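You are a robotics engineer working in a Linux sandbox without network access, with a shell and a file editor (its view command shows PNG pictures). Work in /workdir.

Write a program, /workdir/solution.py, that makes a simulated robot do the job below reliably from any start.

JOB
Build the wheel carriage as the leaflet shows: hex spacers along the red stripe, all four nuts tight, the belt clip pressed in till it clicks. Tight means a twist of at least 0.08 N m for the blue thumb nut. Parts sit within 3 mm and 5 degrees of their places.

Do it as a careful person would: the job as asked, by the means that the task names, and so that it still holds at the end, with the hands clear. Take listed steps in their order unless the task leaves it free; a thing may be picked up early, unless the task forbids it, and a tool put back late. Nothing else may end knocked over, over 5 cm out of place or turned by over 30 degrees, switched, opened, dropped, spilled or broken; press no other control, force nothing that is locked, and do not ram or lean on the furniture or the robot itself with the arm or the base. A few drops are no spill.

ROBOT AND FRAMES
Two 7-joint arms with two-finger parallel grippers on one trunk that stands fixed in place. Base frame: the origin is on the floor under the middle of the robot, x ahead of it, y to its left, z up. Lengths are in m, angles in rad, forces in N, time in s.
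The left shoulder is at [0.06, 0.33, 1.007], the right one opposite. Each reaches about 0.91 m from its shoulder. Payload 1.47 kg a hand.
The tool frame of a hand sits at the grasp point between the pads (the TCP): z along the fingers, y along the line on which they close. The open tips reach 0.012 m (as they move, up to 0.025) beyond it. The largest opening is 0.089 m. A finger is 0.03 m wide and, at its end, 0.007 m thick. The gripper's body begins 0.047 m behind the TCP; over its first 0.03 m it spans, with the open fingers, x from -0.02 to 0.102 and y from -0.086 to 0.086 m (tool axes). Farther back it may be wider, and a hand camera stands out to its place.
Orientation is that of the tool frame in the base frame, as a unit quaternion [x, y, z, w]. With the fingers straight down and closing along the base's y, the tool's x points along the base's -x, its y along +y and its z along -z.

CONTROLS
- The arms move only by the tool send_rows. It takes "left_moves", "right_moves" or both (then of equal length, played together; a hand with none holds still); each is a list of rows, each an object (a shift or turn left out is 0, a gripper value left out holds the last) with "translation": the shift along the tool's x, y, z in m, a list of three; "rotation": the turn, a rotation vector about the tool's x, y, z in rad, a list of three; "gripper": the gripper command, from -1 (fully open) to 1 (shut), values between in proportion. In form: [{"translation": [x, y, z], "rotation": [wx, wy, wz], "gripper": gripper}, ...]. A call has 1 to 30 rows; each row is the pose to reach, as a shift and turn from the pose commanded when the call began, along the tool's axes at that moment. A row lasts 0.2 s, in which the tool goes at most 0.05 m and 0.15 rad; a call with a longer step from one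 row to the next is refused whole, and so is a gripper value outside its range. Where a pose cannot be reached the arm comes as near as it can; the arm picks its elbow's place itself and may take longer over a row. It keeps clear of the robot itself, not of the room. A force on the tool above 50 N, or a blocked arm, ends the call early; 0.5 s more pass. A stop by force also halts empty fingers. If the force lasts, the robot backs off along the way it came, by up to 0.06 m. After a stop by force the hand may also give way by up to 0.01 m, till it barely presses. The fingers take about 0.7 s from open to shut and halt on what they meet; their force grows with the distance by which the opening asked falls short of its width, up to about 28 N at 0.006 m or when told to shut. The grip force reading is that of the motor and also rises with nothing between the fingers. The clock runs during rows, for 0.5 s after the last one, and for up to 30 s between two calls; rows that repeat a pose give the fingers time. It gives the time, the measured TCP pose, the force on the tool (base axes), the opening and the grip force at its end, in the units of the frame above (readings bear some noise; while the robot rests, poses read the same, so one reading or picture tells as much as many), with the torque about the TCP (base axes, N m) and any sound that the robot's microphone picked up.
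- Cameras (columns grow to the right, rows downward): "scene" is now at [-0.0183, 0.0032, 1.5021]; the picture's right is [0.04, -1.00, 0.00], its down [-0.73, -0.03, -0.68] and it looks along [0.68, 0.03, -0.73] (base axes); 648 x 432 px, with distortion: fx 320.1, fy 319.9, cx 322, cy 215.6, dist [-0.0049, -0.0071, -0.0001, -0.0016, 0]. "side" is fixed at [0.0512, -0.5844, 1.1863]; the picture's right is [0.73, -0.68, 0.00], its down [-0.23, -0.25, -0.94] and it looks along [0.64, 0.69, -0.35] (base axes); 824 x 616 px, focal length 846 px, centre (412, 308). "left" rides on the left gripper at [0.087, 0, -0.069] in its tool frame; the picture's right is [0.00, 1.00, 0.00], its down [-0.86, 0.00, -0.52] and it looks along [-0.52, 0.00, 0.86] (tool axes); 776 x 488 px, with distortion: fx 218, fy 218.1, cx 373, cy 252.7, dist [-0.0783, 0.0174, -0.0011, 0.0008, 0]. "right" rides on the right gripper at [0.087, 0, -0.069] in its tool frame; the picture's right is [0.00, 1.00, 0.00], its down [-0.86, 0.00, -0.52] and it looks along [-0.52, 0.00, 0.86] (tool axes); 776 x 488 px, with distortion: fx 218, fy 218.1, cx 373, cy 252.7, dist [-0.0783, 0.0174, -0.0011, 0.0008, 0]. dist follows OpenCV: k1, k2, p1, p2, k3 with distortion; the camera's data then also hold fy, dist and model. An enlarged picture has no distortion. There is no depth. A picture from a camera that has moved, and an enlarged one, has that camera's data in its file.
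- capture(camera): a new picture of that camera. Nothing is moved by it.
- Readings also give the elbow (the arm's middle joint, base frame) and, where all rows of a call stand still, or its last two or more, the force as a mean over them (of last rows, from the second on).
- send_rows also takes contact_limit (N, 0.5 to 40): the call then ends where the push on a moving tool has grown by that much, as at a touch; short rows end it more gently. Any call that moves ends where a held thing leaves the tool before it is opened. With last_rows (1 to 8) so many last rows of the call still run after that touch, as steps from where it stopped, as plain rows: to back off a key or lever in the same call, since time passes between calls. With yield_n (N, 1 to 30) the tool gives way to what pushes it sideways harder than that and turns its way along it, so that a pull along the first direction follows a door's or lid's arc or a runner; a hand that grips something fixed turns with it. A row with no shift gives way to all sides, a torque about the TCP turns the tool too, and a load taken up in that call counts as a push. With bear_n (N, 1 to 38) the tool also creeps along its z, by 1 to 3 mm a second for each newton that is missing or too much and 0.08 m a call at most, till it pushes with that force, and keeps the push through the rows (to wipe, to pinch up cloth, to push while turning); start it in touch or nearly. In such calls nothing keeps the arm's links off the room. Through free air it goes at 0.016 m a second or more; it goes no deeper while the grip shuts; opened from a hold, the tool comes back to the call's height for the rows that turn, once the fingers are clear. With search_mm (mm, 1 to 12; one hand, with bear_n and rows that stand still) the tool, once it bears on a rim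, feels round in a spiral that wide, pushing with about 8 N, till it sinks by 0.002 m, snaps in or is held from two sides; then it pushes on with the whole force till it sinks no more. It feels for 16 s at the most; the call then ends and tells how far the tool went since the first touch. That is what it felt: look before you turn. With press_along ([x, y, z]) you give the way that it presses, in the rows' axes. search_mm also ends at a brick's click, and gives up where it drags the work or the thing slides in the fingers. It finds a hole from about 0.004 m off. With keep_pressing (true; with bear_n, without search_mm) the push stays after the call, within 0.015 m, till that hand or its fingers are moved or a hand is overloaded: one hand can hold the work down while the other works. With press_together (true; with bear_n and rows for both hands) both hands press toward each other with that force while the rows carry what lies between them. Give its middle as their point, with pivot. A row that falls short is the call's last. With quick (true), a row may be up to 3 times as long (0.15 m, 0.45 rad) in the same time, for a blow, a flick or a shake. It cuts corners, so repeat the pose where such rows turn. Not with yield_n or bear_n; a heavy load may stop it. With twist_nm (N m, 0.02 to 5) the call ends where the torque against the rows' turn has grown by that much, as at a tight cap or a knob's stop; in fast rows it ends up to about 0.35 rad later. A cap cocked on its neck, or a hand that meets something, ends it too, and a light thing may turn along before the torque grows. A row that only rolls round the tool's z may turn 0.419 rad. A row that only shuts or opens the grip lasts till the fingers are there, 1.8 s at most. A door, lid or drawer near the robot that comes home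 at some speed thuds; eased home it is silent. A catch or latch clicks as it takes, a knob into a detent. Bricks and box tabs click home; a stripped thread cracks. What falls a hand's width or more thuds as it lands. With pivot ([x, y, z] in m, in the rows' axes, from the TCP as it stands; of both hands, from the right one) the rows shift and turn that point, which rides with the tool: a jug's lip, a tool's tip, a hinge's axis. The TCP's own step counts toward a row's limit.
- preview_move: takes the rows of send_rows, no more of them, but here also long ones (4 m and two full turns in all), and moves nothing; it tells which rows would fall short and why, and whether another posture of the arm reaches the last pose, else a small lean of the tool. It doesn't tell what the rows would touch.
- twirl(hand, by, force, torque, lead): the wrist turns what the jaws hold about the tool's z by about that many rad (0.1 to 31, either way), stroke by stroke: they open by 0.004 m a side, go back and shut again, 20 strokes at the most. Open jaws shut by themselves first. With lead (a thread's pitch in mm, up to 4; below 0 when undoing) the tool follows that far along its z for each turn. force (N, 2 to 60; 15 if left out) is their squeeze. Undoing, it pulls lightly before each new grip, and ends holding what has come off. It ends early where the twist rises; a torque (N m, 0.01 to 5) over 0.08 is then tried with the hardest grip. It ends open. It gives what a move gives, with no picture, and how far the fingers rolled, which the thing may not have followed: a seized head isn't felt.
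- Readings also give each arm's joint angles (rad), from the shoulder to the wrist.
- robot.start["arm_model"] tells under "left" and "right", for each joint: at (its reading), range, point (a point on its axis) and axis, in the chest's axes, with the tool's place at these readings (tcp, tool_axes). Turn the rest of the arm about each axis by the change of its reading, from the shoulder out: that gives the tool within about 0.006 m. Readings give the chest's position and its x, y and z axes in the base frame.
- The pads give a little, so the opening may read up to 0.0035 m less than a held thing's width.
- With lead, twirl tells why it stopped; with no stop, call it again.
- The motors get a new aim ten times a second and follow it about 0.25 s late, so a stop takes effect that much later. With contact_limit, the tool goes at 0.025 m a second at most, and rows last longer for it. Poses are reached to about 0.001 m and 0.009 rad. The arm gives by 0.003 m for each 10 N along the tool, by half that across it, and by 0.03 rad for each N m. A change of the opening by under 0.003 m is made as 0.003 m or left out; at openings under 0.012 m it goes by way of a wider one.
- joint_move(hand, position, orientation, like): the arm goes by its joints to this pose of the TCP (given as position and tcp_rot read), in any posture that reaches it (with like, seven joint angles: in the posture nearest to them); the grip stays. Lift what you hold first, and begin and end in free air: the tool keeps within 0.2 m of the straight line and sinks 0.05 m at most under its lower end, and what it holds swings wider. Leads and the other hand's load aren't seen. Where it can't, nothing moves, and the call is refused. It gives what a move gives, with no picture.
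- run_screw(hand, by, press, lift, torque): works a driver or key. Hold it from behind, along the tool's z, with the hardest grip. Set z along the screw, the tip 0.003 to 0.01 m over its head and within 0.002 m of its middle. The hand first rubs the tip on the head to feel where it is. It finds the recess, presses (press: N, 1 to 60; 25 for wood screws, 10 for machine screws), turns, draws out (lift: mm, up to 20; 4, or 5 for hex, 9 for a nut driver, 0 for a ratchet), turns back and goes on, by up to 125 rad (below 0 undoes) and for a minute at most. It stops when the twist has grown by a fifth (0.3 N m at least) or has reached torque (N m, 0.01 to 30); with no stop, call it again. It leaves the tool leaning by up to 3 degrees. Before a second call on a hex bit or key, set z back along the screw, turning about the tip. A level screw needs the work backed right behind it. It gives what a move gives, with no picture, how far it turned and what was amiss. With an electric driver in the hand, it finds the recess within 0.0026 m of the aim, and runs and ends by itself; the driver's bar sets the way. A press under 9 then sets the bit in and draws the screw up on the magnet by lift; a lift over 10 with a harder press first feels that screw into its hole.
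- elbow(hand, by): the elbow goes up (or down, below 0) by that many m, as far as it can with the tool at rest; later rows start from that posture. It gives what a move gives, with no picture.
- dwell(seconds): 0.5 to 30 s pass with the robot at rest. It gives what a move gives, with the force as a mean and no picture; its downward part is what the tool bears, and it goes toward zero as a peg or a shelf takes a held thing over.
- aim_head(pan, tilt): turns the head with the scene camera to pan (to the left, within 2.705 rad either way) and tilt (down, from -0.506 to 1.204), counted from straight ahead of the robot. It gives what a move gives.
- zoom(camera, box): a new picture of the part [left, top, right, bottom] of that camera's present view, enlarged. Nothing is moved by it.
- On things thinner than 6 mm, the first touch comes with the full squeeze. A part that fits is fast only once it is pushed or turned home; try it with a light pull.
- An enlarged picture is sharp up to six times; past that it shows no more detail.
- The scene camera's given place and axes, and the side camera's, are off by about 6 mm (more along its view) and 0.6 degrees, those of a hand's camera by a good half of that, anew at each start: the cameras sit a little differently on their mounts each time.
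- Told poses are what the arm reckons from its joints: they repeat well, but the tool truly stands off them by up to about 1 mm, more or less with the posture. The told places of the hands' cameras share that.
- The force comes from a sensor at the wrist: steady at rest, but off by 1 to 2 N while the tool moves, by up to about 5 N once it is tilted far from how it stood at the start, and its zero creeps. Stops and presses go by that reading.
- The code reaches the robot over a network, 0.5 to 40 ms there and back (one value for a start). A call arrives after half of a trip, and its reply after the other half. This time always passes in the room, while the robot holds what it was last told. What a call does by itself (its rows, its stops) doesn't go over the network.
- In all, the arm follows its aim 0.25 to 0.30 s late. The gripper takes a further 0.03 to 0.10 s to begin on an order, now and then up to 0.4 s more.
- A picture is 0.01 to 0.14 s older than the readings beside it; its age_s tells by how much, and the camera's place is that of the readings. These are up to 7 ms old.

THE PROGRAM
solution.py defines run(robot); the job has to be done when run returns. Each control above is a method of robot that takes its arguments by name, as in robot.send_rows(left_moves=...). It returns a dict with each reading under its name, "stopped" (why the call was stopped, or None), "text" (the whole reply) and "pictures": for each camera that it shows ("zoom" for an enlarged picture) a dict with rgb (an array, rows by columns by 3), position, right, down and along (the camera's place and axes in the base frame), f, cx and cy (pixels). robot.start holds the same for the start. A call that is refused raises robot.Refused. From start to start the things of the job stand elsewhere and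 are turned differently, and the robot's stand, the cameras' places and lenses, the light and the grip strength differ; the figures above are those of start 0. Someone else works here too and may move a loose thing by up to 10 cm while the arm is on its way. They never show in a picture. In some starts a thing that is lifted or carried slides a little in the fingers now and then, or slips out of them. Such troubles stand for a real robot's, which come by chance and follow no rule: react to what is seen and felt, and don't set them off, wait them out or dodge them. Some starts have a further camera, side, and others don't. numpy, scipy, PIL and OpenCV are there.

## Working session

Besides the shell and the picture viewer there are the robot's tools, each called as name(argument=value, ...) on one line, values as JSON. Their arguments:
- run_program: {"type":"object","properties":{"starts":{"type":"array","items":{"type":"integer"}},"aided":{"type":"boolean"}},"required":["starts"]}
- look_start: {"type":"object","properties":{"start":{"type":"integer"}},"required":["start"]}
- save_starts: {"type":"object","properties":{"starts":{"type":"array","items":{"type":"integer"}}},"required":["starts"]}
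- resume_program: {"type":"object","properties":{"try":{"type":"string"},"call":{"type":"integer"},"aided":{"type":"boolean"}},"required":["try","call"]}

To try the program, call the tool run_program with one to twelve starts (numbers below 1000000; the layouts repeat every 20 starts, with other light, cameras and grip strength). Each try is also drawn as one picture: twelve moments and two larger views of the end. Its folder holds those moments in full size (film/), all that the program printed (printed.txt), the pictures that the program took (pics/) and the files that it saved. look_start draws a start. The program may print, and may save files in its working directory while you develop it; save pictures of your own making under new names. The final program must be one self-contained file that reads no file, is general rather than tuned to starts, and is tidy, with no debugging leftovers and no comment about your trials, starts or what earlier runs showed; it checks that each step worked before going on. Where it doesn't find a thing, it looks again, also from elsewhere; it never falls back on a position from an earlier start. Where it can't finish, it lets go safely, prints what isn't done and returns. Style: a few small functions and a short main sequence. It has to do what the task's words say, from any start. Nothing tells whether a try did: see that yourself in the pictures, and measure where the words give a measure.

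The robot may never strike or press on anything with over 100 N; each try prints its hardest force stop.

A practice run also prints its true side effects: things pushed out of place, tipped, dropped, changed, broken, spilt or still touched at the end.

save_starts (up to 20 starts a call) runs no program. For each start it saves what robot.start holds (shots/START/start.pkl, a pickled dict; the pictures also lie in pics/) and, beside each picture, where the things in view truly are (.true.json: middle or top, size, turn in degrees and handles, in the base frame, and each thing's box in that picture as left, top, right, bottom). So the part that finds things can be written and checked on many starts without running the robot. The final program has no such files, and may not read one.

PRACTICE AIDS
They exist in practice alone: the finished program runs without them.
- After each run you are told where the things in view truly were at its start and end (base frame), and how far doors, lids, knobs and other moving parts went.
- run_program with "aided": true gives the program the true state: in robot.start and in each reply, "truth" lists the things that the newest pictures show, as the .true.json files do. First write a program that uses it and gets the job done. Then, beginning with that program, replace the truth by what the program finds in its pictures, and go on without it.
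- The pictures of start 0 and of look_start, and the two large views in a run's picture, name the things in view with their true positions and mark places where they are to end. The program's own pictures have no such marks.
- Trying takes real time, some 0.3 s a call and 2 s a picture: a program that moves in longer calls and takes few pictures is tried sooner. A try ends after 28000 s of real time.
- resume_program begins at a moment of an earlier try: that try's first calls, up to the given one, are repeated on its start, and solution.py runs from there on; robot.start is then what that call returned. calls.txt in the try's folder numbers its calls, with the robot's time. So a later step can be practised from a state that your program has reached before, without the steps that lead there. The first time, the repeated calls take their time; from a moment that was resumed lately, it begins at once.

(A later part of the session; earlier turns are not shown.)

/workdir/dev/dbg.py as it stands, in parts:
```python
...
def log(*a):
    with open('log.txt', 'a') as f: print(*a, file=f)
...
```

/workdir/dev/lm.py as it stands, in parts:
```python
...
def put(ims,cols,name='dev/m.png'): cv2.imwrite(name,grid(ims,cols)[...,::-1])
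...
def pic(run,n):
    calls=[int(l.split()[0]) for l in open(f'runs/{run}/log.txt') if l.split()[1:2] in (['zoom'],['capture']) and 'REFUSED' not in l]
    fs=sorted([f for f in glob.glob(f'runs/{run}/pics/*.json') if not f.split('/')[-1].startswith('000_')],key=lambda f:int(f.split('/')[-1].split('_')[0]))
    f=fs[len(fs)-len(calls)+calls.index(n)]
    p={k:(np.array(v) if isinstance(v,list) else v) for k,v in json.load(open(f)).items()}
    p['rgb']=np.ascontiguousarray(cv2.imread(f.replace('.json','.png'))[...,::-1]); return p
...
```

```bash
cd /workdir; ls runs | tail -8; ls runs/019_start3; for s in 3 4 5 6; do echo "=== $s"; grep -n -E "NOTE|^==" runs/019_start$s/log.txt | cut -c1-110 | awk '{printf "%s | ", $0; if ($0 ~ /seated|SETBACK/) print ""}' | sed 's/  NOTE //g' | cut -c1-330; done
```

```text
015_start1
016_start1
017_start0
018_start1
019_start3
019_start4
019_start5
019_start6
calls.txt
film
film.png
log.txt
pics
printed.txt
solution.py
=== 3
1:== getting ready | 45:== placing the base | 60:== fitting a hex | 80:drift hex [0.85, 0.39, 0.0, 0.04] | 84:aim hex [-0.43, 0.58, -0.14, -0.1] | 86:end hex [-0.23, -0.42, -0.64, -0.1] | 91:seated hex [-0.88, -0.59, 0.0, -0.05] | 
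92:== fitting a hex | 112:drift hex [-0.08, -0.14, 0.0, -0.11] | 116:aim hex [-0.07, 0.08, -0.7, -0.16] | 118:end hex [0.13, 0.38, -0.3, -0.16] | 123:seated hex [-0.5, 0.49, 0.0, -0.06] | 
124:== fitting a round | 144:drift round [0.28, -0.35, 0.0, 0.0] | 148:aim round [0.11, -0.62, -0.06, 0.1] | 150:end round [0.61, 0.38, -0.46, 0.1] | 155:seated round [-0.59, 0.9, 0.0, 0.0] | 
156:== fitting a round | 174:SETBACK fitting a round the round slipped out | 
197:drift round [-0.14, -0.15, 0.0, 0.0] | 201:aim round [-0.04, 0.22, -0.01, -0.1] | 203:end round [0.06, -0.08, -0.51, -0.1] | 208:seated round [-1.05, 0.37, 0.0, 0.0] | 
209:== fitting a wheel | 230:drift wheel [-0.57, 0.11, 0.0, 0.0] | 234:aim wheel [-0.51, -0.27, 0.28, 0.09] | 236:end wheel [0.5, 0.33, 0.27, 0.09] | 241:seated wheel [0.74, 0.17, 0.0, 0.0] | 
242:== fitting a wheel | 262:drift wheel [0.27, 0.13, 0.0, 0.0] | 266:aim wheel [-0.2, 0.25, 0.19, -0.08] | 268:end wheel [0.2, -0.25, -0.11, -0.08] | 273:seated wheel [-0.07, 0.05, 0.0, 0.0] | 
274:== fitting a wheel | 294:drift wheel [0.17, 0.29, 0.0, 0.0] | 298:aim wheel [-0.3, 0.72, 0.66, -0.11] | 300:end wheel [0.06, -0.19, -0.24, 0.0] | 305:seated wheel [-0.74, -0.5, 0.0, 0.0] | 
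306:== fitting a wheel | 327:drift wheel [1.3, 0.0, 0.0, 0.0] | 328:SETBACK fitting a wheel the wheel slid in the fingers | 
355:drift wheel [-0.15, 0.16, 0.0, 0.0] | 359:aim wheel [-0.4, 0.22, 0.19, -0.06] | 361:end wheel [0.7, 0.07, -0.21, -0.06] | 366:seated wheel [1.34, -0.41, 0.0, 0.0] | 
367:== fitting a hex | 388:drift hex [0.16, -0.36, 0.0, -0.22] | 392:aim hex [0.17, 0.36, -0.34, 0.18] | 394:end hex [0.27, -0.44, -0.04, 0.18] | 399:seated hex [-0.29, 0.03, 0.0, -0.15] | 
400:== fitting a hex | 407:SETBACK fitting a hex no hex is to be seen | 
420:SETBACK fitting a hex no hex is to be seen | 
431:SETBACK fitting a hex no hex is to be seen | 
444:SETBACK fitting a hex no hex is to be seen | 
457:SETBACK fitting a hex no hex is to be seen | 
=== 4
1:== getting ready | 45:== placing the base | 60:== fitting a hex | 80:drift hex [-0.26, -0.11, 0.0, 0.39] | 84:aim hex [0.34, 0.66, -0.26, -0.04] | 86:end hex [0.04, -0.34, 0.14, -0.04] | 91:seated hex [0.44, -0.35, 0.0, 0.17] | 
92:== fitting a hex | 112:drift hex [0.13, 0.3, 0.0, -0.1] | 116:aim hex [0.05, -0.42, 0.07, 0.01] | 118:end hex [-0.55, 0.08, -0.13, 0.01] | 123:seated hex [-0.47, -0.25, 0.0, 0.13] | 
124:== fitting a round | 144:drift round [0.12, 0.02, 0.0, 0.0] | 148:aim round [0.21, 0.1, -0.29, -0.0] | 150:end round [0.31, -0.1, 42.91, -0.0] | 154:drift round [-0.13, -0.06, 0.0, 0.0] | 158:aim round [-0.51, 0.11, 0.06, 0.05] | 160:end round [-0.71, 0.01, 43.76, 0.05] | 164:drift round [0.41, -0.11, 0.0, 0.0] | 168:aim rou
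176:== fitting a round | 196:drift round [0.25, 0.04, 0.0, 0.0] | 200:aim round [0.55, 0.16, 0.18, -0.29] | 202:end round [-0.25, 0.26, -0.52, -0.29] | 207:seated round [-0.88, -0.18, 0.0, 0.0] | 
208:== fitting a wheel | 229:drift wheel [0.29, 0.22, 0.0, 0.0] | 233:aim wheel [0.14, 0.37, 0.39, -0.02] | 235:end wheel [-0.36, 0.37, -0.11, -0.02] | 240:seated wheel [-1.19, 0.28, 0.0, 0.0] | 
241:== fitting a wheel | 261:drift wheel [0.7, 0.0, 0.0, 0.0] | 265:aim wheel [0.25, -0.2, 0.07, 0.09] | 267:end wheel [-0.25, -0.1, -0.73, 0.09] | 272:seated wheel [-1.22, -0.02, 0.0, 0.0] | 
273:== fitting a wheel | 293:drift wheel [0.19, 0.2, 0.0, 0.0] | 297:aim wheel [0.18, -0.03, 0.44, 0.07] | 299:end wheel [0.58, 0.27, 0.24, 0.07] | 304:seated wheel [0.09, 0.5, 0.0, 0.0] | 
305:== fitting a wheel | 326:drift wheel [0.61, -0.15, 0.0, 0.0] | 330:aim wheel [-0.4, -0.1, -0.9, -0.03] | 332:end wheel [0.05, 0.1, 0.41, -0.03] | 337:seated wheel [-1.17, -0.15, 0.0, 0.0] | 
338:== fitting a hex | 359:drift hex [-0.47, -0.1, 0.0, 0.13] | 363:aim hex [-1.09, 0.46, 0.26, 0.04] | 365:end hex [0.51, -0.14, 11.56, 0.04] | 369:drift hex [0.21, -0.05, 0.0, 0.26] | 373:aim hex [-0.43, 0.37, -0.16, 0.03] | 375:end hex [-0.54, 0.27, 23.24, -0.08] | 379:drift hex [0.26, -0.06, 0.0, 0.08] | 383:aim hex [-0.05, 
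391:== fitting a hex | 411:drift hex [0.17, -0.13, 0.0, -0.16] | 415:aim hex [-0.3, -0.02, 0.43, -0.32] | 417:end hex [0.16, -0.88, 11.33, -0.32] | 421:drift hex [-0.17, 0.23, 0.0, -0.08] | 425:aim hex [-0.09, -0.01, -0.69, 0.04] | 427:end hex [0.51, -0.05, 24.71, 0.04] | 431:drift hex [0.71, 0.09, 0.0, -0.18] | 435:aim hex [-0.
443:== fitting a round | 463:drift round [-0.05, 0.06, 0.0, 0.0] | 467:aim round [0.12, 0.24, -0.32, -0.34] | 469:end round [-0.13, -0.35, -0.02, 0.12] | 474:seated round [-0.31, -0.2, 0.0, 0.0] | 
475:== fitting a round | 495:drift round [0.02, 0.18, 0.0, 0.0] | 499:aim round [0.24, -0.15, -0.04, 0.1] | 501:end round [0.64, 0.05, -0.14, 0.1] | 506:seated round [0.41, 0.31, 0.0, 0.0] | 
507:== fitting the top plate | 527:drift plate [-0.28, -0.84, -0.94, -0.72] | 528:SETBACK fitting the top plate the plate slid in the fingers | 
554:drift plate [0.27, -0.54, -0.36, 0.37] | 558:aim plate [0.73, 0.39, -0.08, -0.0] | 560:end plate [0.43, 0.4, 0.23, -0.03] | 565:seated plate [-0.06, 0.75, -0.38, -0.42] | 
=== 5
1:== getting ready | 45:== placing the base | 60:== fitting a hex | 80:drift hex [-0.76, 0.27, 0.0, 0.2] | 84:aim hex [0.84, -0.38, -0.01, -0.12] | 86:end hex [0.6, -0.23, 31.49, -0.12] | 90:drift hex [0.37, -0.12, 0.0, 0.14] | 94:aim hex [0.15, -0.1, -0.28, 0.07] | 96:end hex [0.25, -0.4, 44.62, 0.07] | 100:drift hex [0.25, -0.
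112:== fitting a hex | 132:drift hex [-0.02, -0.29, 0.0, 0.69] | 136:aim hex [-0.43, 0.0, 0.5, -0.1] | 138:end hex [0.57, -0.2, -0.1, -0.1] | 143:seated hex [0.44, -0.31, 0.0, 0.18] | 
144:== fitting a round | 164:drift round [0.2, -0.45, 0.0, 0.0] | 168:aim round [-0.25, 0.01, 0.78, -0.12] | 170:end round [0.24, -0.53, 0.08, 0.34] | 175:seated round [0.47, -0.35, 0.0, 0.0] | 
176:== fitting a round | 196:drift round [0.03, 0.13, 0.0, 0.0] | 200:aim round [0.32, 0.64, -0.32, -0.26] | 202:end round [0.36, -0.16, -0.32, 0.31] | 207:seated round [-0.06, -0.05, 0.0, 0.0] | 
208:== fitting a wheel | 229:drift wheel [-0.05, 0.53, 0.0, 0.0] | 233:aim wheel [-0.67, 0.56, -0.52, -0.04] | 235:end wheel [-0.27, -0.14, -0.52, -0.04] | 240:seated wheel [-0.89, -0.45, 0.0, 0.0] | 
241:== fitting a wheel | 261:drift wheel [0.08, 0.37, 0.0, 0.0] | 265:aim wheel [0.71, 0.56, -0.17, -0.02] | 267:end wheel [-0.69, 0.36, -0.27, -0.02] | 272:seated wheel [-1.19, -0.24, 0.0, 0.0] | 
273:== fitting a wheel | 293:drift wheel [-0.01, -0.39, 0.0, 0.0] | 297:aim wheel [-1.21, 0.28, -0.17, -0.18] | 299:end wheel [-0.01, 0.48, 34.73, -0.18] | 303:drift wheel [-0.17, 0.13, 0.0, 0.0] | 307:aim wheel [0.01, 0.06, -0.09, 0.07] | 309:end wheel [-0.19, -0.25, -0.19, -0.39] | 314:seated wheel [0.6, 0.07, 0.0, 0.0] | 
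315:== fitting a wheel | 336:drift wheel [-0.26, 0.97, 0.0, 0.0] | 337:SETBACK fitting a wheel the wheel slid in the fingers | 
364:drift wheel [0.12, 0.83, 0.0, 0.0] | 368:aim wheel [0.54, 0.3, -0.51, 0.0] | 370:end wheel [-0.11, -0.21, 0.49, 0.0] | 375:seated wheel [-0.69, -0.2, 0.0, 0.0] | 
376:== fitting a hex | 397:drift hex [0.1, -0.04, 0.0, 0.35] | 401:aim hex [-0.35, 0.11, -0.71, -0.23] | 403:end hex [-0.06, 0.51, -0.31, 0.23] | 408:seated hex [-0.24, 0.38, 0.0, 0.27] | 
409:== fitting a hex | 429:drift hex [0.33, -0.25, 0.0, 0.54] | 433:aim hex [-0.45, 0.34, -0.02, -0.39] | 435:end hex [0.71, 0.17, -0.32, 0.18] | 440:seated hex [0.42, 0.17, 0.0, 0.16] | 
441:== fitting a round | 459:SETBACK fitting a round the round slipped out | 
482:drift round [-0.41, 0.04, 0.0, 0.0] | 486:aim round [-0.25, 0.33, 0.14, 0.05] | 488:end round [0.05, -0.27, 0.04, 0.05] | 493:seated round [0.01, -0.33, 0.0, 0.0] | 
494:== fitting a round | 505:SETBACK fitting a round no round is to be seen | 
520:SETBACK fitting a round no round is to be seen | 
535:SETBACK fitting a round no round is to be seen | 
550:SETBACK fitting a round no round is to be seen | 
565:SETBACK fitting a round no round is to be seen | 
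=== 6
1:== getting ready | 45:== placing the base | 60:== fitting a hex | 80:drift hex [-0.12, 0.01, 0.0, 0.28] | 84:aim hex [-0.39, 0.64, -0.39, -0.32] | 86:end hex [0.11, -0.36, 0.01, 0.14] | 91:seated hex [-0.04, -0.18, 0.0, 0.52] | 
92:== fitting a hex | 110:SETBACK fitting a hex the hex slipped out | 
133:drift hex [-0.53, 0.16, 0.0, 0.25] | 137:aim hex [0.09, -0.12, 0.44, 0.07] | 139:end hex [-0.31, 0.28, -0.06, 0.07] | 144:seated hex [0.01, 0.39, 0.0, 0.2] | 
145:== fitting a round | 163:SETBACK fitting a round the round slipped out | 
186:drift round [0.54, -0.15, 0.0, 0.0] | 190:aim round [-0.33, 0.33, -0.18, -0.19] | 192:end round [0.17, -0.97, 0.02, -0.07] | 197:seated round [-0.37, -0.83, 0.0, 0.0] | 
198:== fitting a round | 218:drift round [0.1, 0.24, 0.0, 0.0] | 222:aim round [-0.87, 0.1, 0.07, -0.03] | 224:end round [0.83, -0.35, -0.53, -0.03] | 229:seated round [0.06, -0.32, 0.0, 0.0] | 
230:== fitting a wheel | 251:drift wheel [0.13, -0.06, 0.0, 0.0] | 255:aim wheel [-0.21, -0.05, -0.65, -0.06] | 257:end wheel [0.49, 0.55, 0.15, -0.06] | 262:seated wheel [-0.46, 0.69, 0.0, 0.0] | 
263:== fitting a wheel | 283:drift wheel [0.8, -0.11, 0.0, 0.0] | 287:aim wheel [0.4, -0.02, 0.13, -0.04] | 289:end wheel [-0.4, 0.48, -0.07, -0.04] | 294:seated wheel [-1.36, 0.03, 0.0, 0.0] | 
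295:== fitting a wheel | 315:drift wheel [0.32, -0.21, 0.0, 0.0] | 319:aim wheel [-0.2, -0.15, 0.33, 0.6] | 321:end wheel [-0.1, -0.35, -0.77, -0.31] | 326:seated wheel [-0.56, 0.12, 0.0, 0.0] | 
327:== fitting a wheel | 348:drift wheel [-0.31, 0.23, 0.0, 0.0] | 352:aim wheel [0.19, 0.49, -0.16, 0.25] | 354:end wheel [-0.01, 0.29, -0.56, 0.14] | 359:seated wheel [-0.7, 0.29, 0.0, 0.0] | 
360:== fitting a hex | 381:drift hex [0.54, -0.4, 0.0, -0.04] | 385:aim hex [0.63, 0.23, -0.54, 0.0] | 387:end hex [-0.17, -0.07, -0.24, 0.0] | 392:seated hex [-1.38, 0.25, 0.0, 0.05] | 
393:== fitting a hex | 402:SETBACK fitting a hex no hex is to be seen | 
417:SETBACK fitting a hex no hex is to be seen | 
430:SETBACK fitting a hex no hex is to be seen | 
445:SETBACK fitting a hex no hex is to be seen | 
458:SETBACK fitting a hex no hex is to be seen | 
```

```bash
cd /workdir; sed -n '156,180p' runs/019_start3/log.txt | head -0; python3 - <<'P'
import re
def show(run,a,b):
    on=False
    for l in open(f'runs/{run}/log.txt'):
        w=l.split()
        if w and w[0].isdigit():
            on=a<=int(w[0])<=b
        if on and not l.startswith('STATE'): print(l.rstrip()[:260])
ls=open('runs/019_start3/log.txt').read().split('\n')
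for l in ls[155:182]: print(l[:250])
print()
for l in ls[399:420]: print(l[:250])
P
```

```text
== fitting a round
STATE [[0.7058802664279937, -0.005282779037952379, 0.7540000000000002], [0.6203200410866365, -0.005150921661936734, 0.7482382869359223, -0.015662827783802343], [([-0.0003900797430165657, 0.0007054888673473715, -0.0006623014455844375, 0.00150277902990
113 send_rows left 11  p [645.6, 155.1, 973.9] e [0.0, -14.9, 0.0] F [-0.7, 0.1, -0.2] T [-0.03, -0.08, -0.02] w 88.9 0.0 el [0.2, 0.33, 1.27] t 168.0 real 236  
114 zoom left 
115 zoom left 
    fit round [625.32, 186.87, 747.58, 0.0] share 0.83
116 send_rows left 9  p [625.5, 187.0, 847.9] e [0.0, -0.2, -0.2] F [-0.4, 0.1, -0.6] T [-0.01, -0.03, -0.01] w 22.0 0.0 el [0.26, 0.34, 1.23] t 170.7 real 240  
117 zoom left 
    fit round [625.06, 186.6, 747.58, 0.0] share 0.94
118 zoom left 
119 send_rows left 23 {'contact_limit': 3} p [625.2, 187.2, 773.6] e [-0.0, -0.1, 0.3] F [-0.4, -0.1, -0.6] T [0.01, -0.03, -0.02] w 22.0 0.0 el [0.28, 0.34, 1.2] t 175.9 real 245  
120 zoom left 
    fit round [625.58, 186.53, 747.58, 0.0] share 0.71
121 send_rows left 1  p [625.2, 187.2, 773.6] e [-0.0, -0.1, 0.3] F [-0.4, -0.2, -0.6] T [0.03, -0.04, -0.02] w 12.2 28.0 el [0.28, 0.34, 1.2] t 176.9 real 246  
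122 zoom left 
    fit round [625.67, 186.63, 747.58, 0.0] share 0.56
123 send_rows left 9  p [625.5, 187.3, 848.0] e [-0.1, 0.3, 0.2] F [-0.2, 0.0, -0.7] T [0.0, 0.01, -0.02] w 12.2 27.5 el [0.26, 0.34, 1.23] t 179.3 real 250  
124 send_rows left 13  p [612.5, 75.3, 848.4] e [-0.5, 0.0, 0.3] F [-0.6, 0.2, -0.8] T [-0.02, -0.08, -0.02] w 0.0 22.3 el [0.27, 0.3, 1.21] t 180.9 real 253 stopped in row 6 (left hand): the held thing left the tool; the commanded p 
  NOTE SETBACK fitting a round the round slipped out
125 capture left 
126 capture scene 
127 send_rows left 1  p [612.5, 75.1, 848.5] e [-0.6, -0.1, 0.2] F [-0.6, -0.3, -0.5] T [0.04, -0.06, -0.02] w 8.0 0.1 el [0.27, 0.3, 1.21] t 181.8 real 255  
128 send_rows right 1  p [566.8, -254.5, 975.3] e [-5.7, 0.1, -0.0] F [-0.1, -0.1, 0.0] T [0.04, -0.02, 0.0] w 88.9 0.1 el [0.16, -0.34, 1.29] t 182.6 real 256  
129 send_rows left 10  p [646.4, 154.5, 974.0] e [0.1, -14.7, -0.0] F [-0.1, 0.0, -0.4] T [-0.01, 0.0, -0.02] w 88.5 0.1 el [0.2, 0.33, 1.27] t 185.1 real 258  
130 zoom left 
131 zoom left 
    fit round [654.77, 184.33, 747.58, 0.0] share 0.85

== fitting a hex
STATE [[0.7058802664279937, -0.005282779037952379, 0.7540000000000002], [0.6200647373661579, -0.004755784447971506, 0.7477204905056452, -0.02564531534704608], [([-0.0003900797430165657, 0.0007054888673473715, -0.0006623014455844375, 0.001502779029909
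267 send_rows left 11  p [646.2, 153.7, 973.9] e [-0.4, -14.8, 0.2] F [-0.3, 0.0, -0.8] T [-0.02, -0.06, -0.02] w 88.9 0.0 el [0.2, 0.33, 1.27] t 390.0 real 576  
268 zoom left 
269 send_rows left 8  p [565.5, 244.6, 974.3] e [6.0, 0.3, 0.1] F [-0.3, -0.5, -0.9] T [0.06, -0.04, -0.01] w 88.9 0.1 el [0.16, 0.34, 1.29] t 392.7 real 579  
270 send_rows right 8  p [645.2, -165.0, 973.1] e [0.1, -14.8, -0.1] F [-0.8, 0.0, -0.2] T [0.02, -0.12, -0.01] w 88.9 0.1 el [0.2, -0.32, 1.27] t 394.8 real 581  
271 zoom right 
  NOTE SETBACK fitting a hex no hex is to be seen
272 capture right 
273 capture scene 
274 send_rows left 1  p [565.7, 244.6, 974.3] e [6.0, 0.2, 0.1] F [-0.3, -0.4, -0.6] T [0.05, -0.02, -0.02] w 88.9 0.0 el [0.16, 0.34, 1.29] t 396.2 real 585  
275 send_rows right 1  p [645.1, -165.1, 973.2] e [0.1, -14.8, -0.1] F [-0.6, 0.0, 0.0] T [0.01, -0.09, -0.01] w 88.9 0.0 el [0.2, -0.32, 1.27] t 396.9 real 586  
276 send_rows right 8  p [566.0, -255.6, 973.9] e [-5.5, -0.3, 0.0] F [-0.2, -0.1, -0.2] T [0.03, -0.01, -0.01] w 88.9 0.1 el [0.15, -0.33, 1.29] t 399.0 real 587  
277 send_rows left 8  p [646.2, 155.1, 974.5] e [0.1, -14.9, -0.0] F [-0.4, 0.1, -0.4] T [-0.03, -0.06, -0.01] w 88.9 0.1 el [0.2, 0.33, 1.27] t 401.2 real 589  
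278 zoom left 
279 send_rows left 8  p [565.6, 244.8, 973.8] e [5.7, -0.1, -0.1] F [-0.4, -0.1, -0.8] T [0.01, -0.05, -0.02] w 88.9 0.0 el [0.16, 0.33, 1.29] t 403.9 real 593  
280 send_rows right 8  p [646.5, -165.4, 974.1] e [-0.5, -14.7, -0.1] F [-0.4, 0.0, -0.5] T [0.01, -0.08, -0.01] w 88.9 0.0 el [0.2, -0.33, 1.27] t 406.0 real 594  
281 zoom right 
282 zoom right 
    fit hex [651.71, 49.53, 747.5, -1.05] share 0.35
  NOTE SETBACK fitting a hex no hex is to be seen
```

```bash
cd /workdir; for s in 4 5; do grep -n -B3 -E "NOTE end .*, [0-9]{2}\.[0-9]+, [-0-9.]+\]" runs/019_start$s/log.txt | grep -v "^--" | cut -c1-260; done; cat runs/019_start3/printed.txt | cut -c1-600
```

```text
147-108 send_rows left 4  p [620.2, 42.7, 829.7] e [-0.5, 0.1, -0.0] F [-0.2, 0.1, 0.2] T [-0.01, -0.04, -0.01] w 11.9 27.6 el [0.29, 0.28, 1.19] t 167.1 real 234  
148-  NOTE aim round [0.21, 0.1, -0.29, -0.0]
149-109 send_rows left 23 {'contact_limit': 4} p [620.3, 42.5, 825.4] e [-0.5, 0.1, -0.0] F [-0.1, 0.2, 0.2] T [-0.02, 0.0, -0.01] w 11.9 28.0 el [0.29, 0.28, 1.19] t 168.9 real 237 stopped in row 7 (left hand): the force on the tool changed by as much as w 
150:  NOTE end round [0.31, -0.1, 42.91, -0.0]
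157-113 send_rows left 4  p [620.7, 42.7, 829.8] e [-0.5, 0.1, -0.0] F [-0.2, 0.2, 0.3] T [-0.03, -0.04, -0.01] w 11.9 28.3 el [0.29, 0.28, 1.19] t 171.8 real 243  
158-  NOTE aim round [-0.51, 0.11, 0.06, 0.05]
159-114 send_rows left 23 {'contact_limit': 4} p [620.5, 42.6, 826.0] e [-0.5, 0.1, -0.0] F [-0.3, 0.1, 0.4] T [0.0, -0.01, 0.0] w 11.9 27.8 el [0.29, 0.28, 1.19] t 173.6 real 247 stopped in row 6 (left hand): the force on the tool changed by as much as w 
160:  NOTE end round [-0.71, 0.01, 43.76, 0.05]
362-235 send_rows left 4  p [657.4, 42.0, 830.3] e [-1.3, 0.1, 0.1] F [0.0, 0.4, -0.1] T [-0.07, -0.01, -0.02] w 11.9 27.8 el [0.31, 0.27, 1.16] t 348.1 real 542  
363-  NOTE aim hex [-1.09, 0.46, 0.26, 0.04]
364-236 send_rows left 15 {'contact_limit': 4} p [659.0, 41.4, 814.1] e [-1.3, 0.1, 0.1] F [0.1, 0.4, 0.6] T [-0.07, -0.01, -0.01] w 11.9 27.8 el [0.31, 0.27, 1.15] t 350.4 real 552 stopped in row 9 (left hand): the force on the tool changed by as much as w 
365:  NOTE end hex [0.51, -0.14, 11.56, 0.04]
372-240 send_rows left 4  p [658.8, 42.0, 829.9] e [-1.6, -0.5, 0.0] F [0.0, 0.4, -0.2] T [-0.08, 0.0, -0.02] w 11.9 27.7 el [0.31, 0.27, 1.16] t 353.5 real 559  
373-  NOTE aim hex [-0.43, 0.37, -0.16, 0.03]
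374-241 send_rows left 15 {'contact_limit': 4} p [658.7, 41.9, 825.8] e [-1.7, -0.5, 0.0] F [0.0, 0.5, -0.1] T [-0.07, -0.02, -0.02] w 11.9 27.9 el [0.31, 0.27, 1.16] t 355.0 real 563 stopped in row 5 (left hand): the force on the tool changed by as much as w 
375:  NOTE end hex [-0.54, 0.27, 23.24, -0.08]
414-264 send_rows left 4  p [655.9, -22.1, 830.6] e [-1.5, 0.2, -0.1] F [0.0, 0.5, -0.1] T [-0.09, -0.01, -0.02] w 11.9 27.9 el [0.32, 0.23, 1.12] t 384.1 real 619  
415-  NOTE aim hex [-0.3, -0.02, 0.43, -0.32]
416-265 send_rows left 15 {'contact_limit': 4} p [656.3, -22.9, 814.0] e [-1.5, 0.1, -0.2] F [-0.3, 0.5, 0.4] T [-0.09, 0.0, -0.03] w 11.9 27.7 el [0.32, 0.23, 1.12] t 386.5 real 628 stopped in row 10 (left hand): the force on the tool changed by as much as  
417:  NOTE end hex [0.16, -0.88, 11.33, -0.32]
424-269 send_rows left 4  p [657.5, -22.3, 829.3] e [-1.0, 0.1, -0.2] F [-0.4, 0.6, -0.2] T [-0.09, -0.07, -0.02] w 11.9 27.9 el [0.32, 0.23, 1.12] t 389.7 real 637  
425-  NOTE aim hex [-0.09, -0.01, -0.69, 0.04]
426-270 send_rows left 14 {'contact_limit': 4} p [658.1, -22.4, 827.2] e [-1.0, 0.1, -0.1] F [-0.4, 1.0, 0.4] T [-0.12, -0.07, -0.02] w 11.9 27.4 el [0.32, 0.23, 1.12] t 391.3 real 643 stopped in row 5 (left hand): the force on the tool changed by as much as w
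427:  NOTE end hex [0.51, -0.05, 24.71, 0.04]
83-70 send_rows left 4  p [629.1, 12.4, 829.6] e [-1.3, 0.1, -0.0] F [0.0, 0.2, 0.2] T [-0.02, 0.01, -0.01] w 12.1 27.6 el [0.3, 0.27, 1.17] t 107.2 real 133  
84-  NOTE aim hex [0.84, -0.38, -0.01, -0.12]
85-71 send_rows left 23 {'contact_limit': 4} p [628.8, 12.6, 813.6] e [-1.3, -0.0, -0.1] F [0.0, 0.1, 0.2] T [0.0, 0.01, -0.01] w 12.1 28.1 el [0.3, 0.27, 1.16] t 109.9 real 141 stopped in row 11 (left hand): the force on the tool changed by as much as  
86:  NOTE end hex [0.6, -0.23, 31.49, -0.12]
93-75 send_rows left 4  p [629.7, 13.0, 829.2] e [-1.5, 0.0, 0.0] F [-0.2, 0.1, 0.3] T [0.0, -0.01, 0.0] w 12.1 28.3 el [0.3, 0.27, 1.17] t 113.1 real 148  
94-  NOTE aim hex [0.15, -0.1, -0.28, 0.07]
95-76 send_rows left 23 {'contact_limit': 4} p [629.8, 12.7, 826.6] e [-1.5, 0.0, 0.0] F [-0.2, 0.1, 0.3] T [-0.01, -0.02, -0.01] w 12.1 27.6 el [0.3, 0.27, 1.17] t 114.9 real 152 stopped in row 6 (left hand): the force on the tool changed by as much as w 
96:  NOTE end hex [0.25, -0.4, 44.62, 0.07]
296-195 send_rows right 4  p [580.6, 14.1, 831.1] e [0.9, 0.0, -0.2] F [0.1, -0.4, 0.0] T [0.06, 0.02, -0.02] w 24.0 28.0 el [0.28, -0.26, 1.2] t 282.9 real 422  
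297-  NOTE aim wheel [-1.21, 0.28, -0.17, -0.18]
298-196 send_rows right 19 {'contact_limit': 4} p [581.8, 14.3, 827.5] e [0.9, 0.0, -0.2] F [-0.1, -0.3, 0.1] T [0.02, 0.01, -0.01] w 24.0 27.5 el [0.28, -0.26, 1.19] t 284.7 real 426 stopped in row 6 (right hand): the force on the tool changed by as much as  
299:  NOTE end wheel [-0.01, 0.48, 34.73, -0.18]
SETBACK fitting a round the round slipped out
SETBACK fitting a wheel the wheel slid in the fingers
SETBACK fitting a hex no hex is to be seen
SETBACK fitting a hex no hex is to be seen
SETBACK fitting a hex no hex is to be seen
SETBACK fitting a hex no hex is to be seen
SETBACK fitting a hex no hex is to be seen
^^^^^^^^^^^^^^^^^^^^^^^^^^^^^^^^^^^^^^^^^
  File "solution.py", line 807, in attempt
    return _attempt(bench, name, *a)
  File "solution.py", line 728, in attempt
    raise Setback(f'{name} and all later steps: {reason}')
<run_path>.Setback: fitting a hex and all later steps: no hex is to be seen
```

```bash
cd /workdir; python3 dev/lm.py 019_start3 2 1.0 268 125 126 130; cp dev/m.png dev/m1.png; grep -n -E "capture|zoom" runs/019_start6/log.txt | sed -n '38,46p' ; grep -n -A3 SETBACK runs/019_start6/log.txt | head -20 | cut -c1-100;  grep -n -A3 SETBACK runs/019_start5/log.txt | head -20 | cut -c1-100
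```

```text
112:88 capture scene 
116:92 zoom left 
117:93 zoom left 
120:95 zoom left 
122:96 zoom left 
124:98 zoom left 
127:100 zoom left 
131:103 zoom left 
134:104 zoom left 
110:  NOTE SETBACK fitting a hex the hex slipped out
111-87 capture left 
112-88 capture scene 
113-89 send_rows left 1  p [658.9, 9.9, 849.0] e [1.0, 0.3, 0.1] F [0.2, 0.4, -0.2] T [-0.05, 0.01, 
--
163:  NOTE SETBACK fitting a round the round slipped out
164-122 capture left 
165-123 capture scene 
166-124 send_rows left 1  p [618.2, 63.8, 849.9] e [0.5, -0.1, -0.0] F [-0.2, 0.5, -0.3] T [-0.07, -
--
402:  NOTE SETBACK fitting a hex no hex is to be seen
403-268 capture right 
404-269 capture scene 
405-270 send_rows left 1  p [577.5, 262.6, 977.2] e [5.6, 0.1, -0.1] F [-0.1, 0.5, 0.1] T [-0.07, -0
--
417:  NOTE SETBACK fitting a hex no hex is to be seen
418-280 capture right 
419-281 capture scene 
420-282 send_rows left 1  p [577.8, 262.5, 976.9] e [5.5, -0.2, -0.0] F [-0.4, 0.4, 0.0] T [-0.05, -
--
337:  NOTE SETBACK fitting a wheel the wheel slid in the fingers
338-219 capture right 
339-220 capture scene 
340-221 send_rows left 1  p [552.2, 229.9, 977.0] e [5.6, -0.2, -0.0] F [0.1, -0.2, 0.5] T [0.03, 0.
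--
459:  NOTE SETBACK fitting a round the round slipped out
460-297 capture left 
461-298 capture scene 
462-299 send_rows left 1  p [585.6, 13.8, 850.2] e [-2.4, -0.2, -0.2] F [0.3, 0.0, 0.6] T [0.0, 0.06
--
505:  NOTE SETBACK fitting a round no round is to be seen
506-327 capture right 
507-328 capture scene 
508-329 send_rows left 1  p [552.0, 229.8, 977.2] e [5.8, -0.3, -0.0] F [0.3, -0.2, 0.8] T [0.03, 0.
--
520:  NOTE SETBACK fitting a round no round is to be seen
521-339 capture right 
522-340 capture scene 
523-341 send_rows left 1  p [553.2, 230.6, 976.4] e [5.6, -0.1, -0.1] F [0.3, 0.1, 0.9] T [-0.01, 0.
--
```

View /workdir/dev/m1.png

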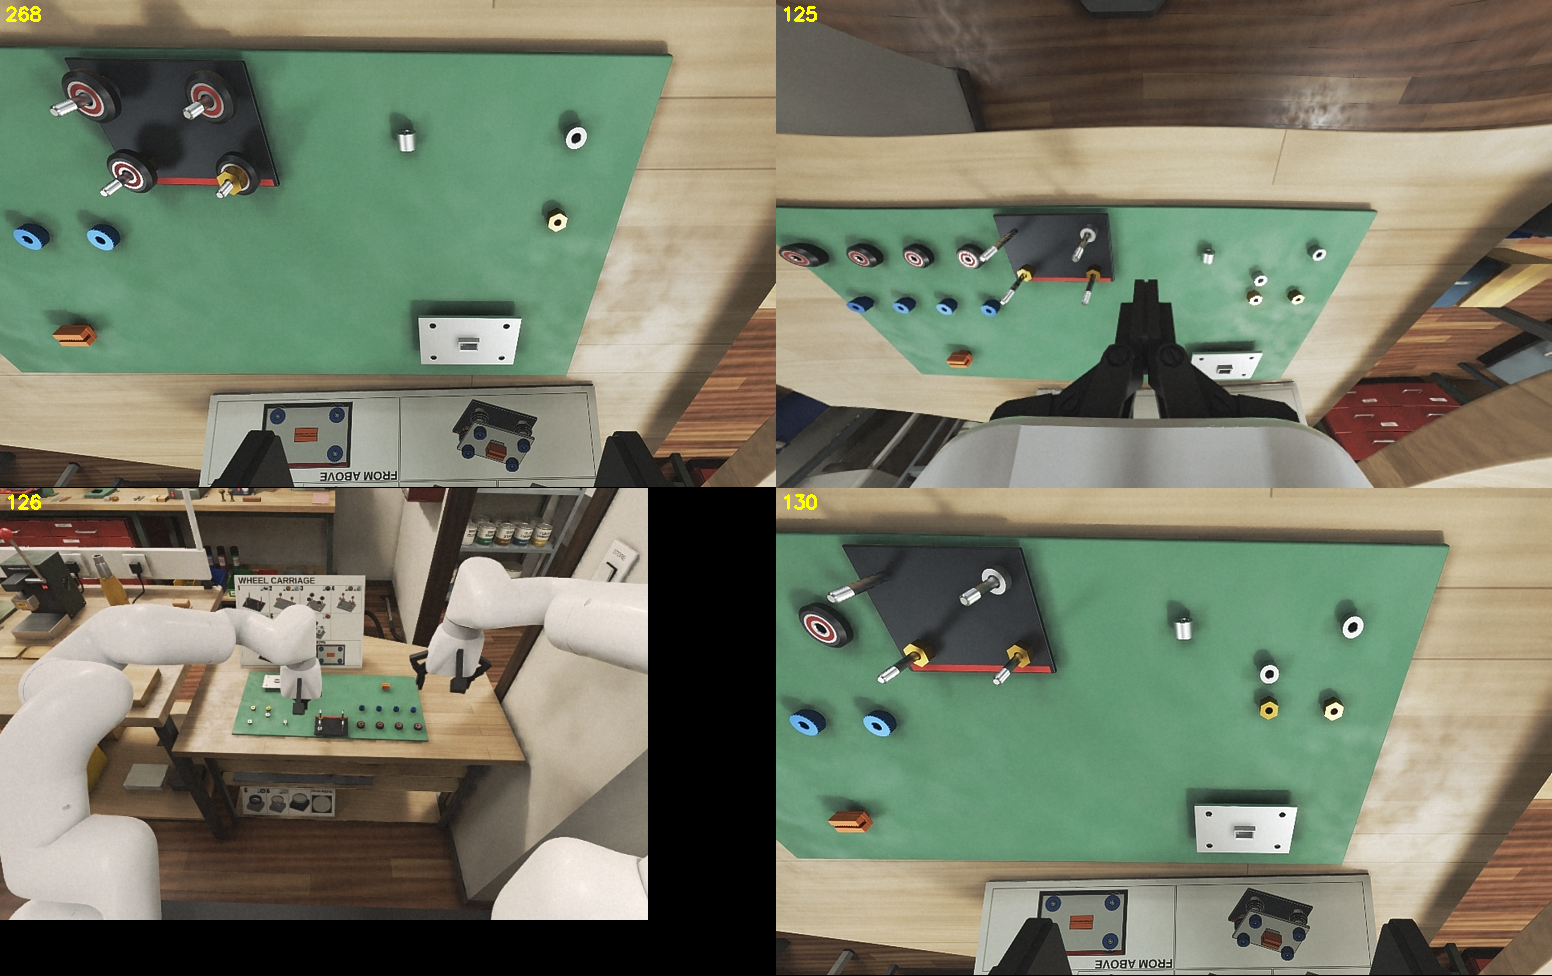

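```bash
cd /workdir; sed -n '124,135p' runs/019_start3/log.txt | cut -c1-150 | grep -v STATE; python3 - <<'P'
import sys; sys.path.insert(0,'dev')
from lm import *
calls=[int(l.split()[0]) for l in open('runs/019_start3/log.txt') if l.split()[1:2]==['zoom']]
print(calls[:70])
im=pic('019_start3',268)['rgb']; print(im[215:228:2,548:566:2].reshape(-1,3)[::3].tolist())
P
python3 dev/lm.py 019_start3 2 1.0 92 114; cp dev/m.png dev/m1.png; python3 dev/lm.py 019_start6 2 1.0 87 92 122 267; cp dev/m.png dev/m2.png
```

```text
== fitting a round
94 send_rows left 13  p [645.6, 154.9, 974.5] e [0.1, -14.7, 0.1] F [-0.3, 0.1, -0.3] T [-0.02, -0.02, -0.03] w 88.9 0.1 el [0.2, 0.33, 1.27] t 142.4 
95 zoom left 
96 zoom left 
    fit round [624.04, 94.81, 747.58, 0.0] share 0.78
97 send_rows left 9  p [624.2, 94.0, 847.3] e [0.1, 0.0, -0.1] F [-0.4, 0.0, -0.2] T [0.0, -0.03, -0.02] w 21.7 0.0 el [0.28, 0.31, 1.21] t 145.1 real
98 zoom left 
    fit round [623.93, 94.61, 747.58, 0.0] share 0.89
99 zoom left 
100 send_rows left 23 {'contact_limit': 3} p [624.2, 95.0, 773.4] e [0.1, 0.0, -0.1] F [-0.5, -0.2, -0.4] T [0.02, -0.05, -0.02] w 21.7 0.0 el [0.3, 0
101 zoom left 
[8, 10, 12, 14, 16, 18, 20, 22, 24, 27, 29, 31, 33, 35, 37, 39, 41, 43, 45, 47, 55, 57, 58, 60, 61, 63, 65, 68, 69, 74, 76, 77, 79, 80, 82, 84, 87, 88, 93, 95, 96, 98, 99, 101, 103, 106, 107, 112, 114, 115, 117, 118, 120, 122, 130, 131, 133, 134, 136, 138, 141, 142, 147, 150, 151, 153, 154, 156, 158, 161]
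[[40, 44, 28], [137, 132, 87], [244, 238, 201], [42, 46, 28], [241, 235, 191], [243, 236, 203], [38, 38, 9], [247, 240, 199], [228, 223, 185], [57, 57, 20], [205, 197, 157], [46, 39, 4], [94, 94, 56], [60, 52, 23], [52, 43, 15], [166, 171, 128], [254, 247, 210], [255, 255, 238], [136, 155, 120], [246, 239, 206], [244, 241, 214]]Traceback (most recent call last):
  File "/workdir/dev/lm.py", line 23, in <module>
    if __name__=='__main__': show(sys.argv[1],list(map(int,sys.argv[4:])),int(sys.argv[2]),float(sys.argv[3]))
                             ~~~~^^^^^^^^^^^^^^^^^^^^^^^^^^^^^^^^^^^^^^^^^^^^^^^^^^^^^^^^^^^^^^^^^^^^^^^^^^^^^
  File "/workdir/dev/lm.py", line 21, in show
    im=cv2.resize(pic(run,n)['rgb'],None,fx=scale,fy=scale,interpolation=cv2.INTER_AREA); cv2.putText(im,str(n),(5,20),0,0.6,(255,255,0),2); ims.append(im)
                  ~~~^^^^^^^
  File "/workdir/dev/lm.py", line 15, in pic
    f=fs[len(fs)-len(calls)+calls.index(n)]
                            ~~~~~~~~~~~^^^
ValueError: 92 is not in list
```

```bash
cd /workdir; python3 - <<'P'
import sys; sys.path.insert(0,'dev')
from lm import *
ims=[pic('019_start3',95)['rgb'],pic('019_start3',114)['rgb'],pic('019_start6',92)['rgb'],pic('019_start6',122)['rgb']]
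put(ims,2,'dev/m1.png')
P
```

```text
(no output)
```

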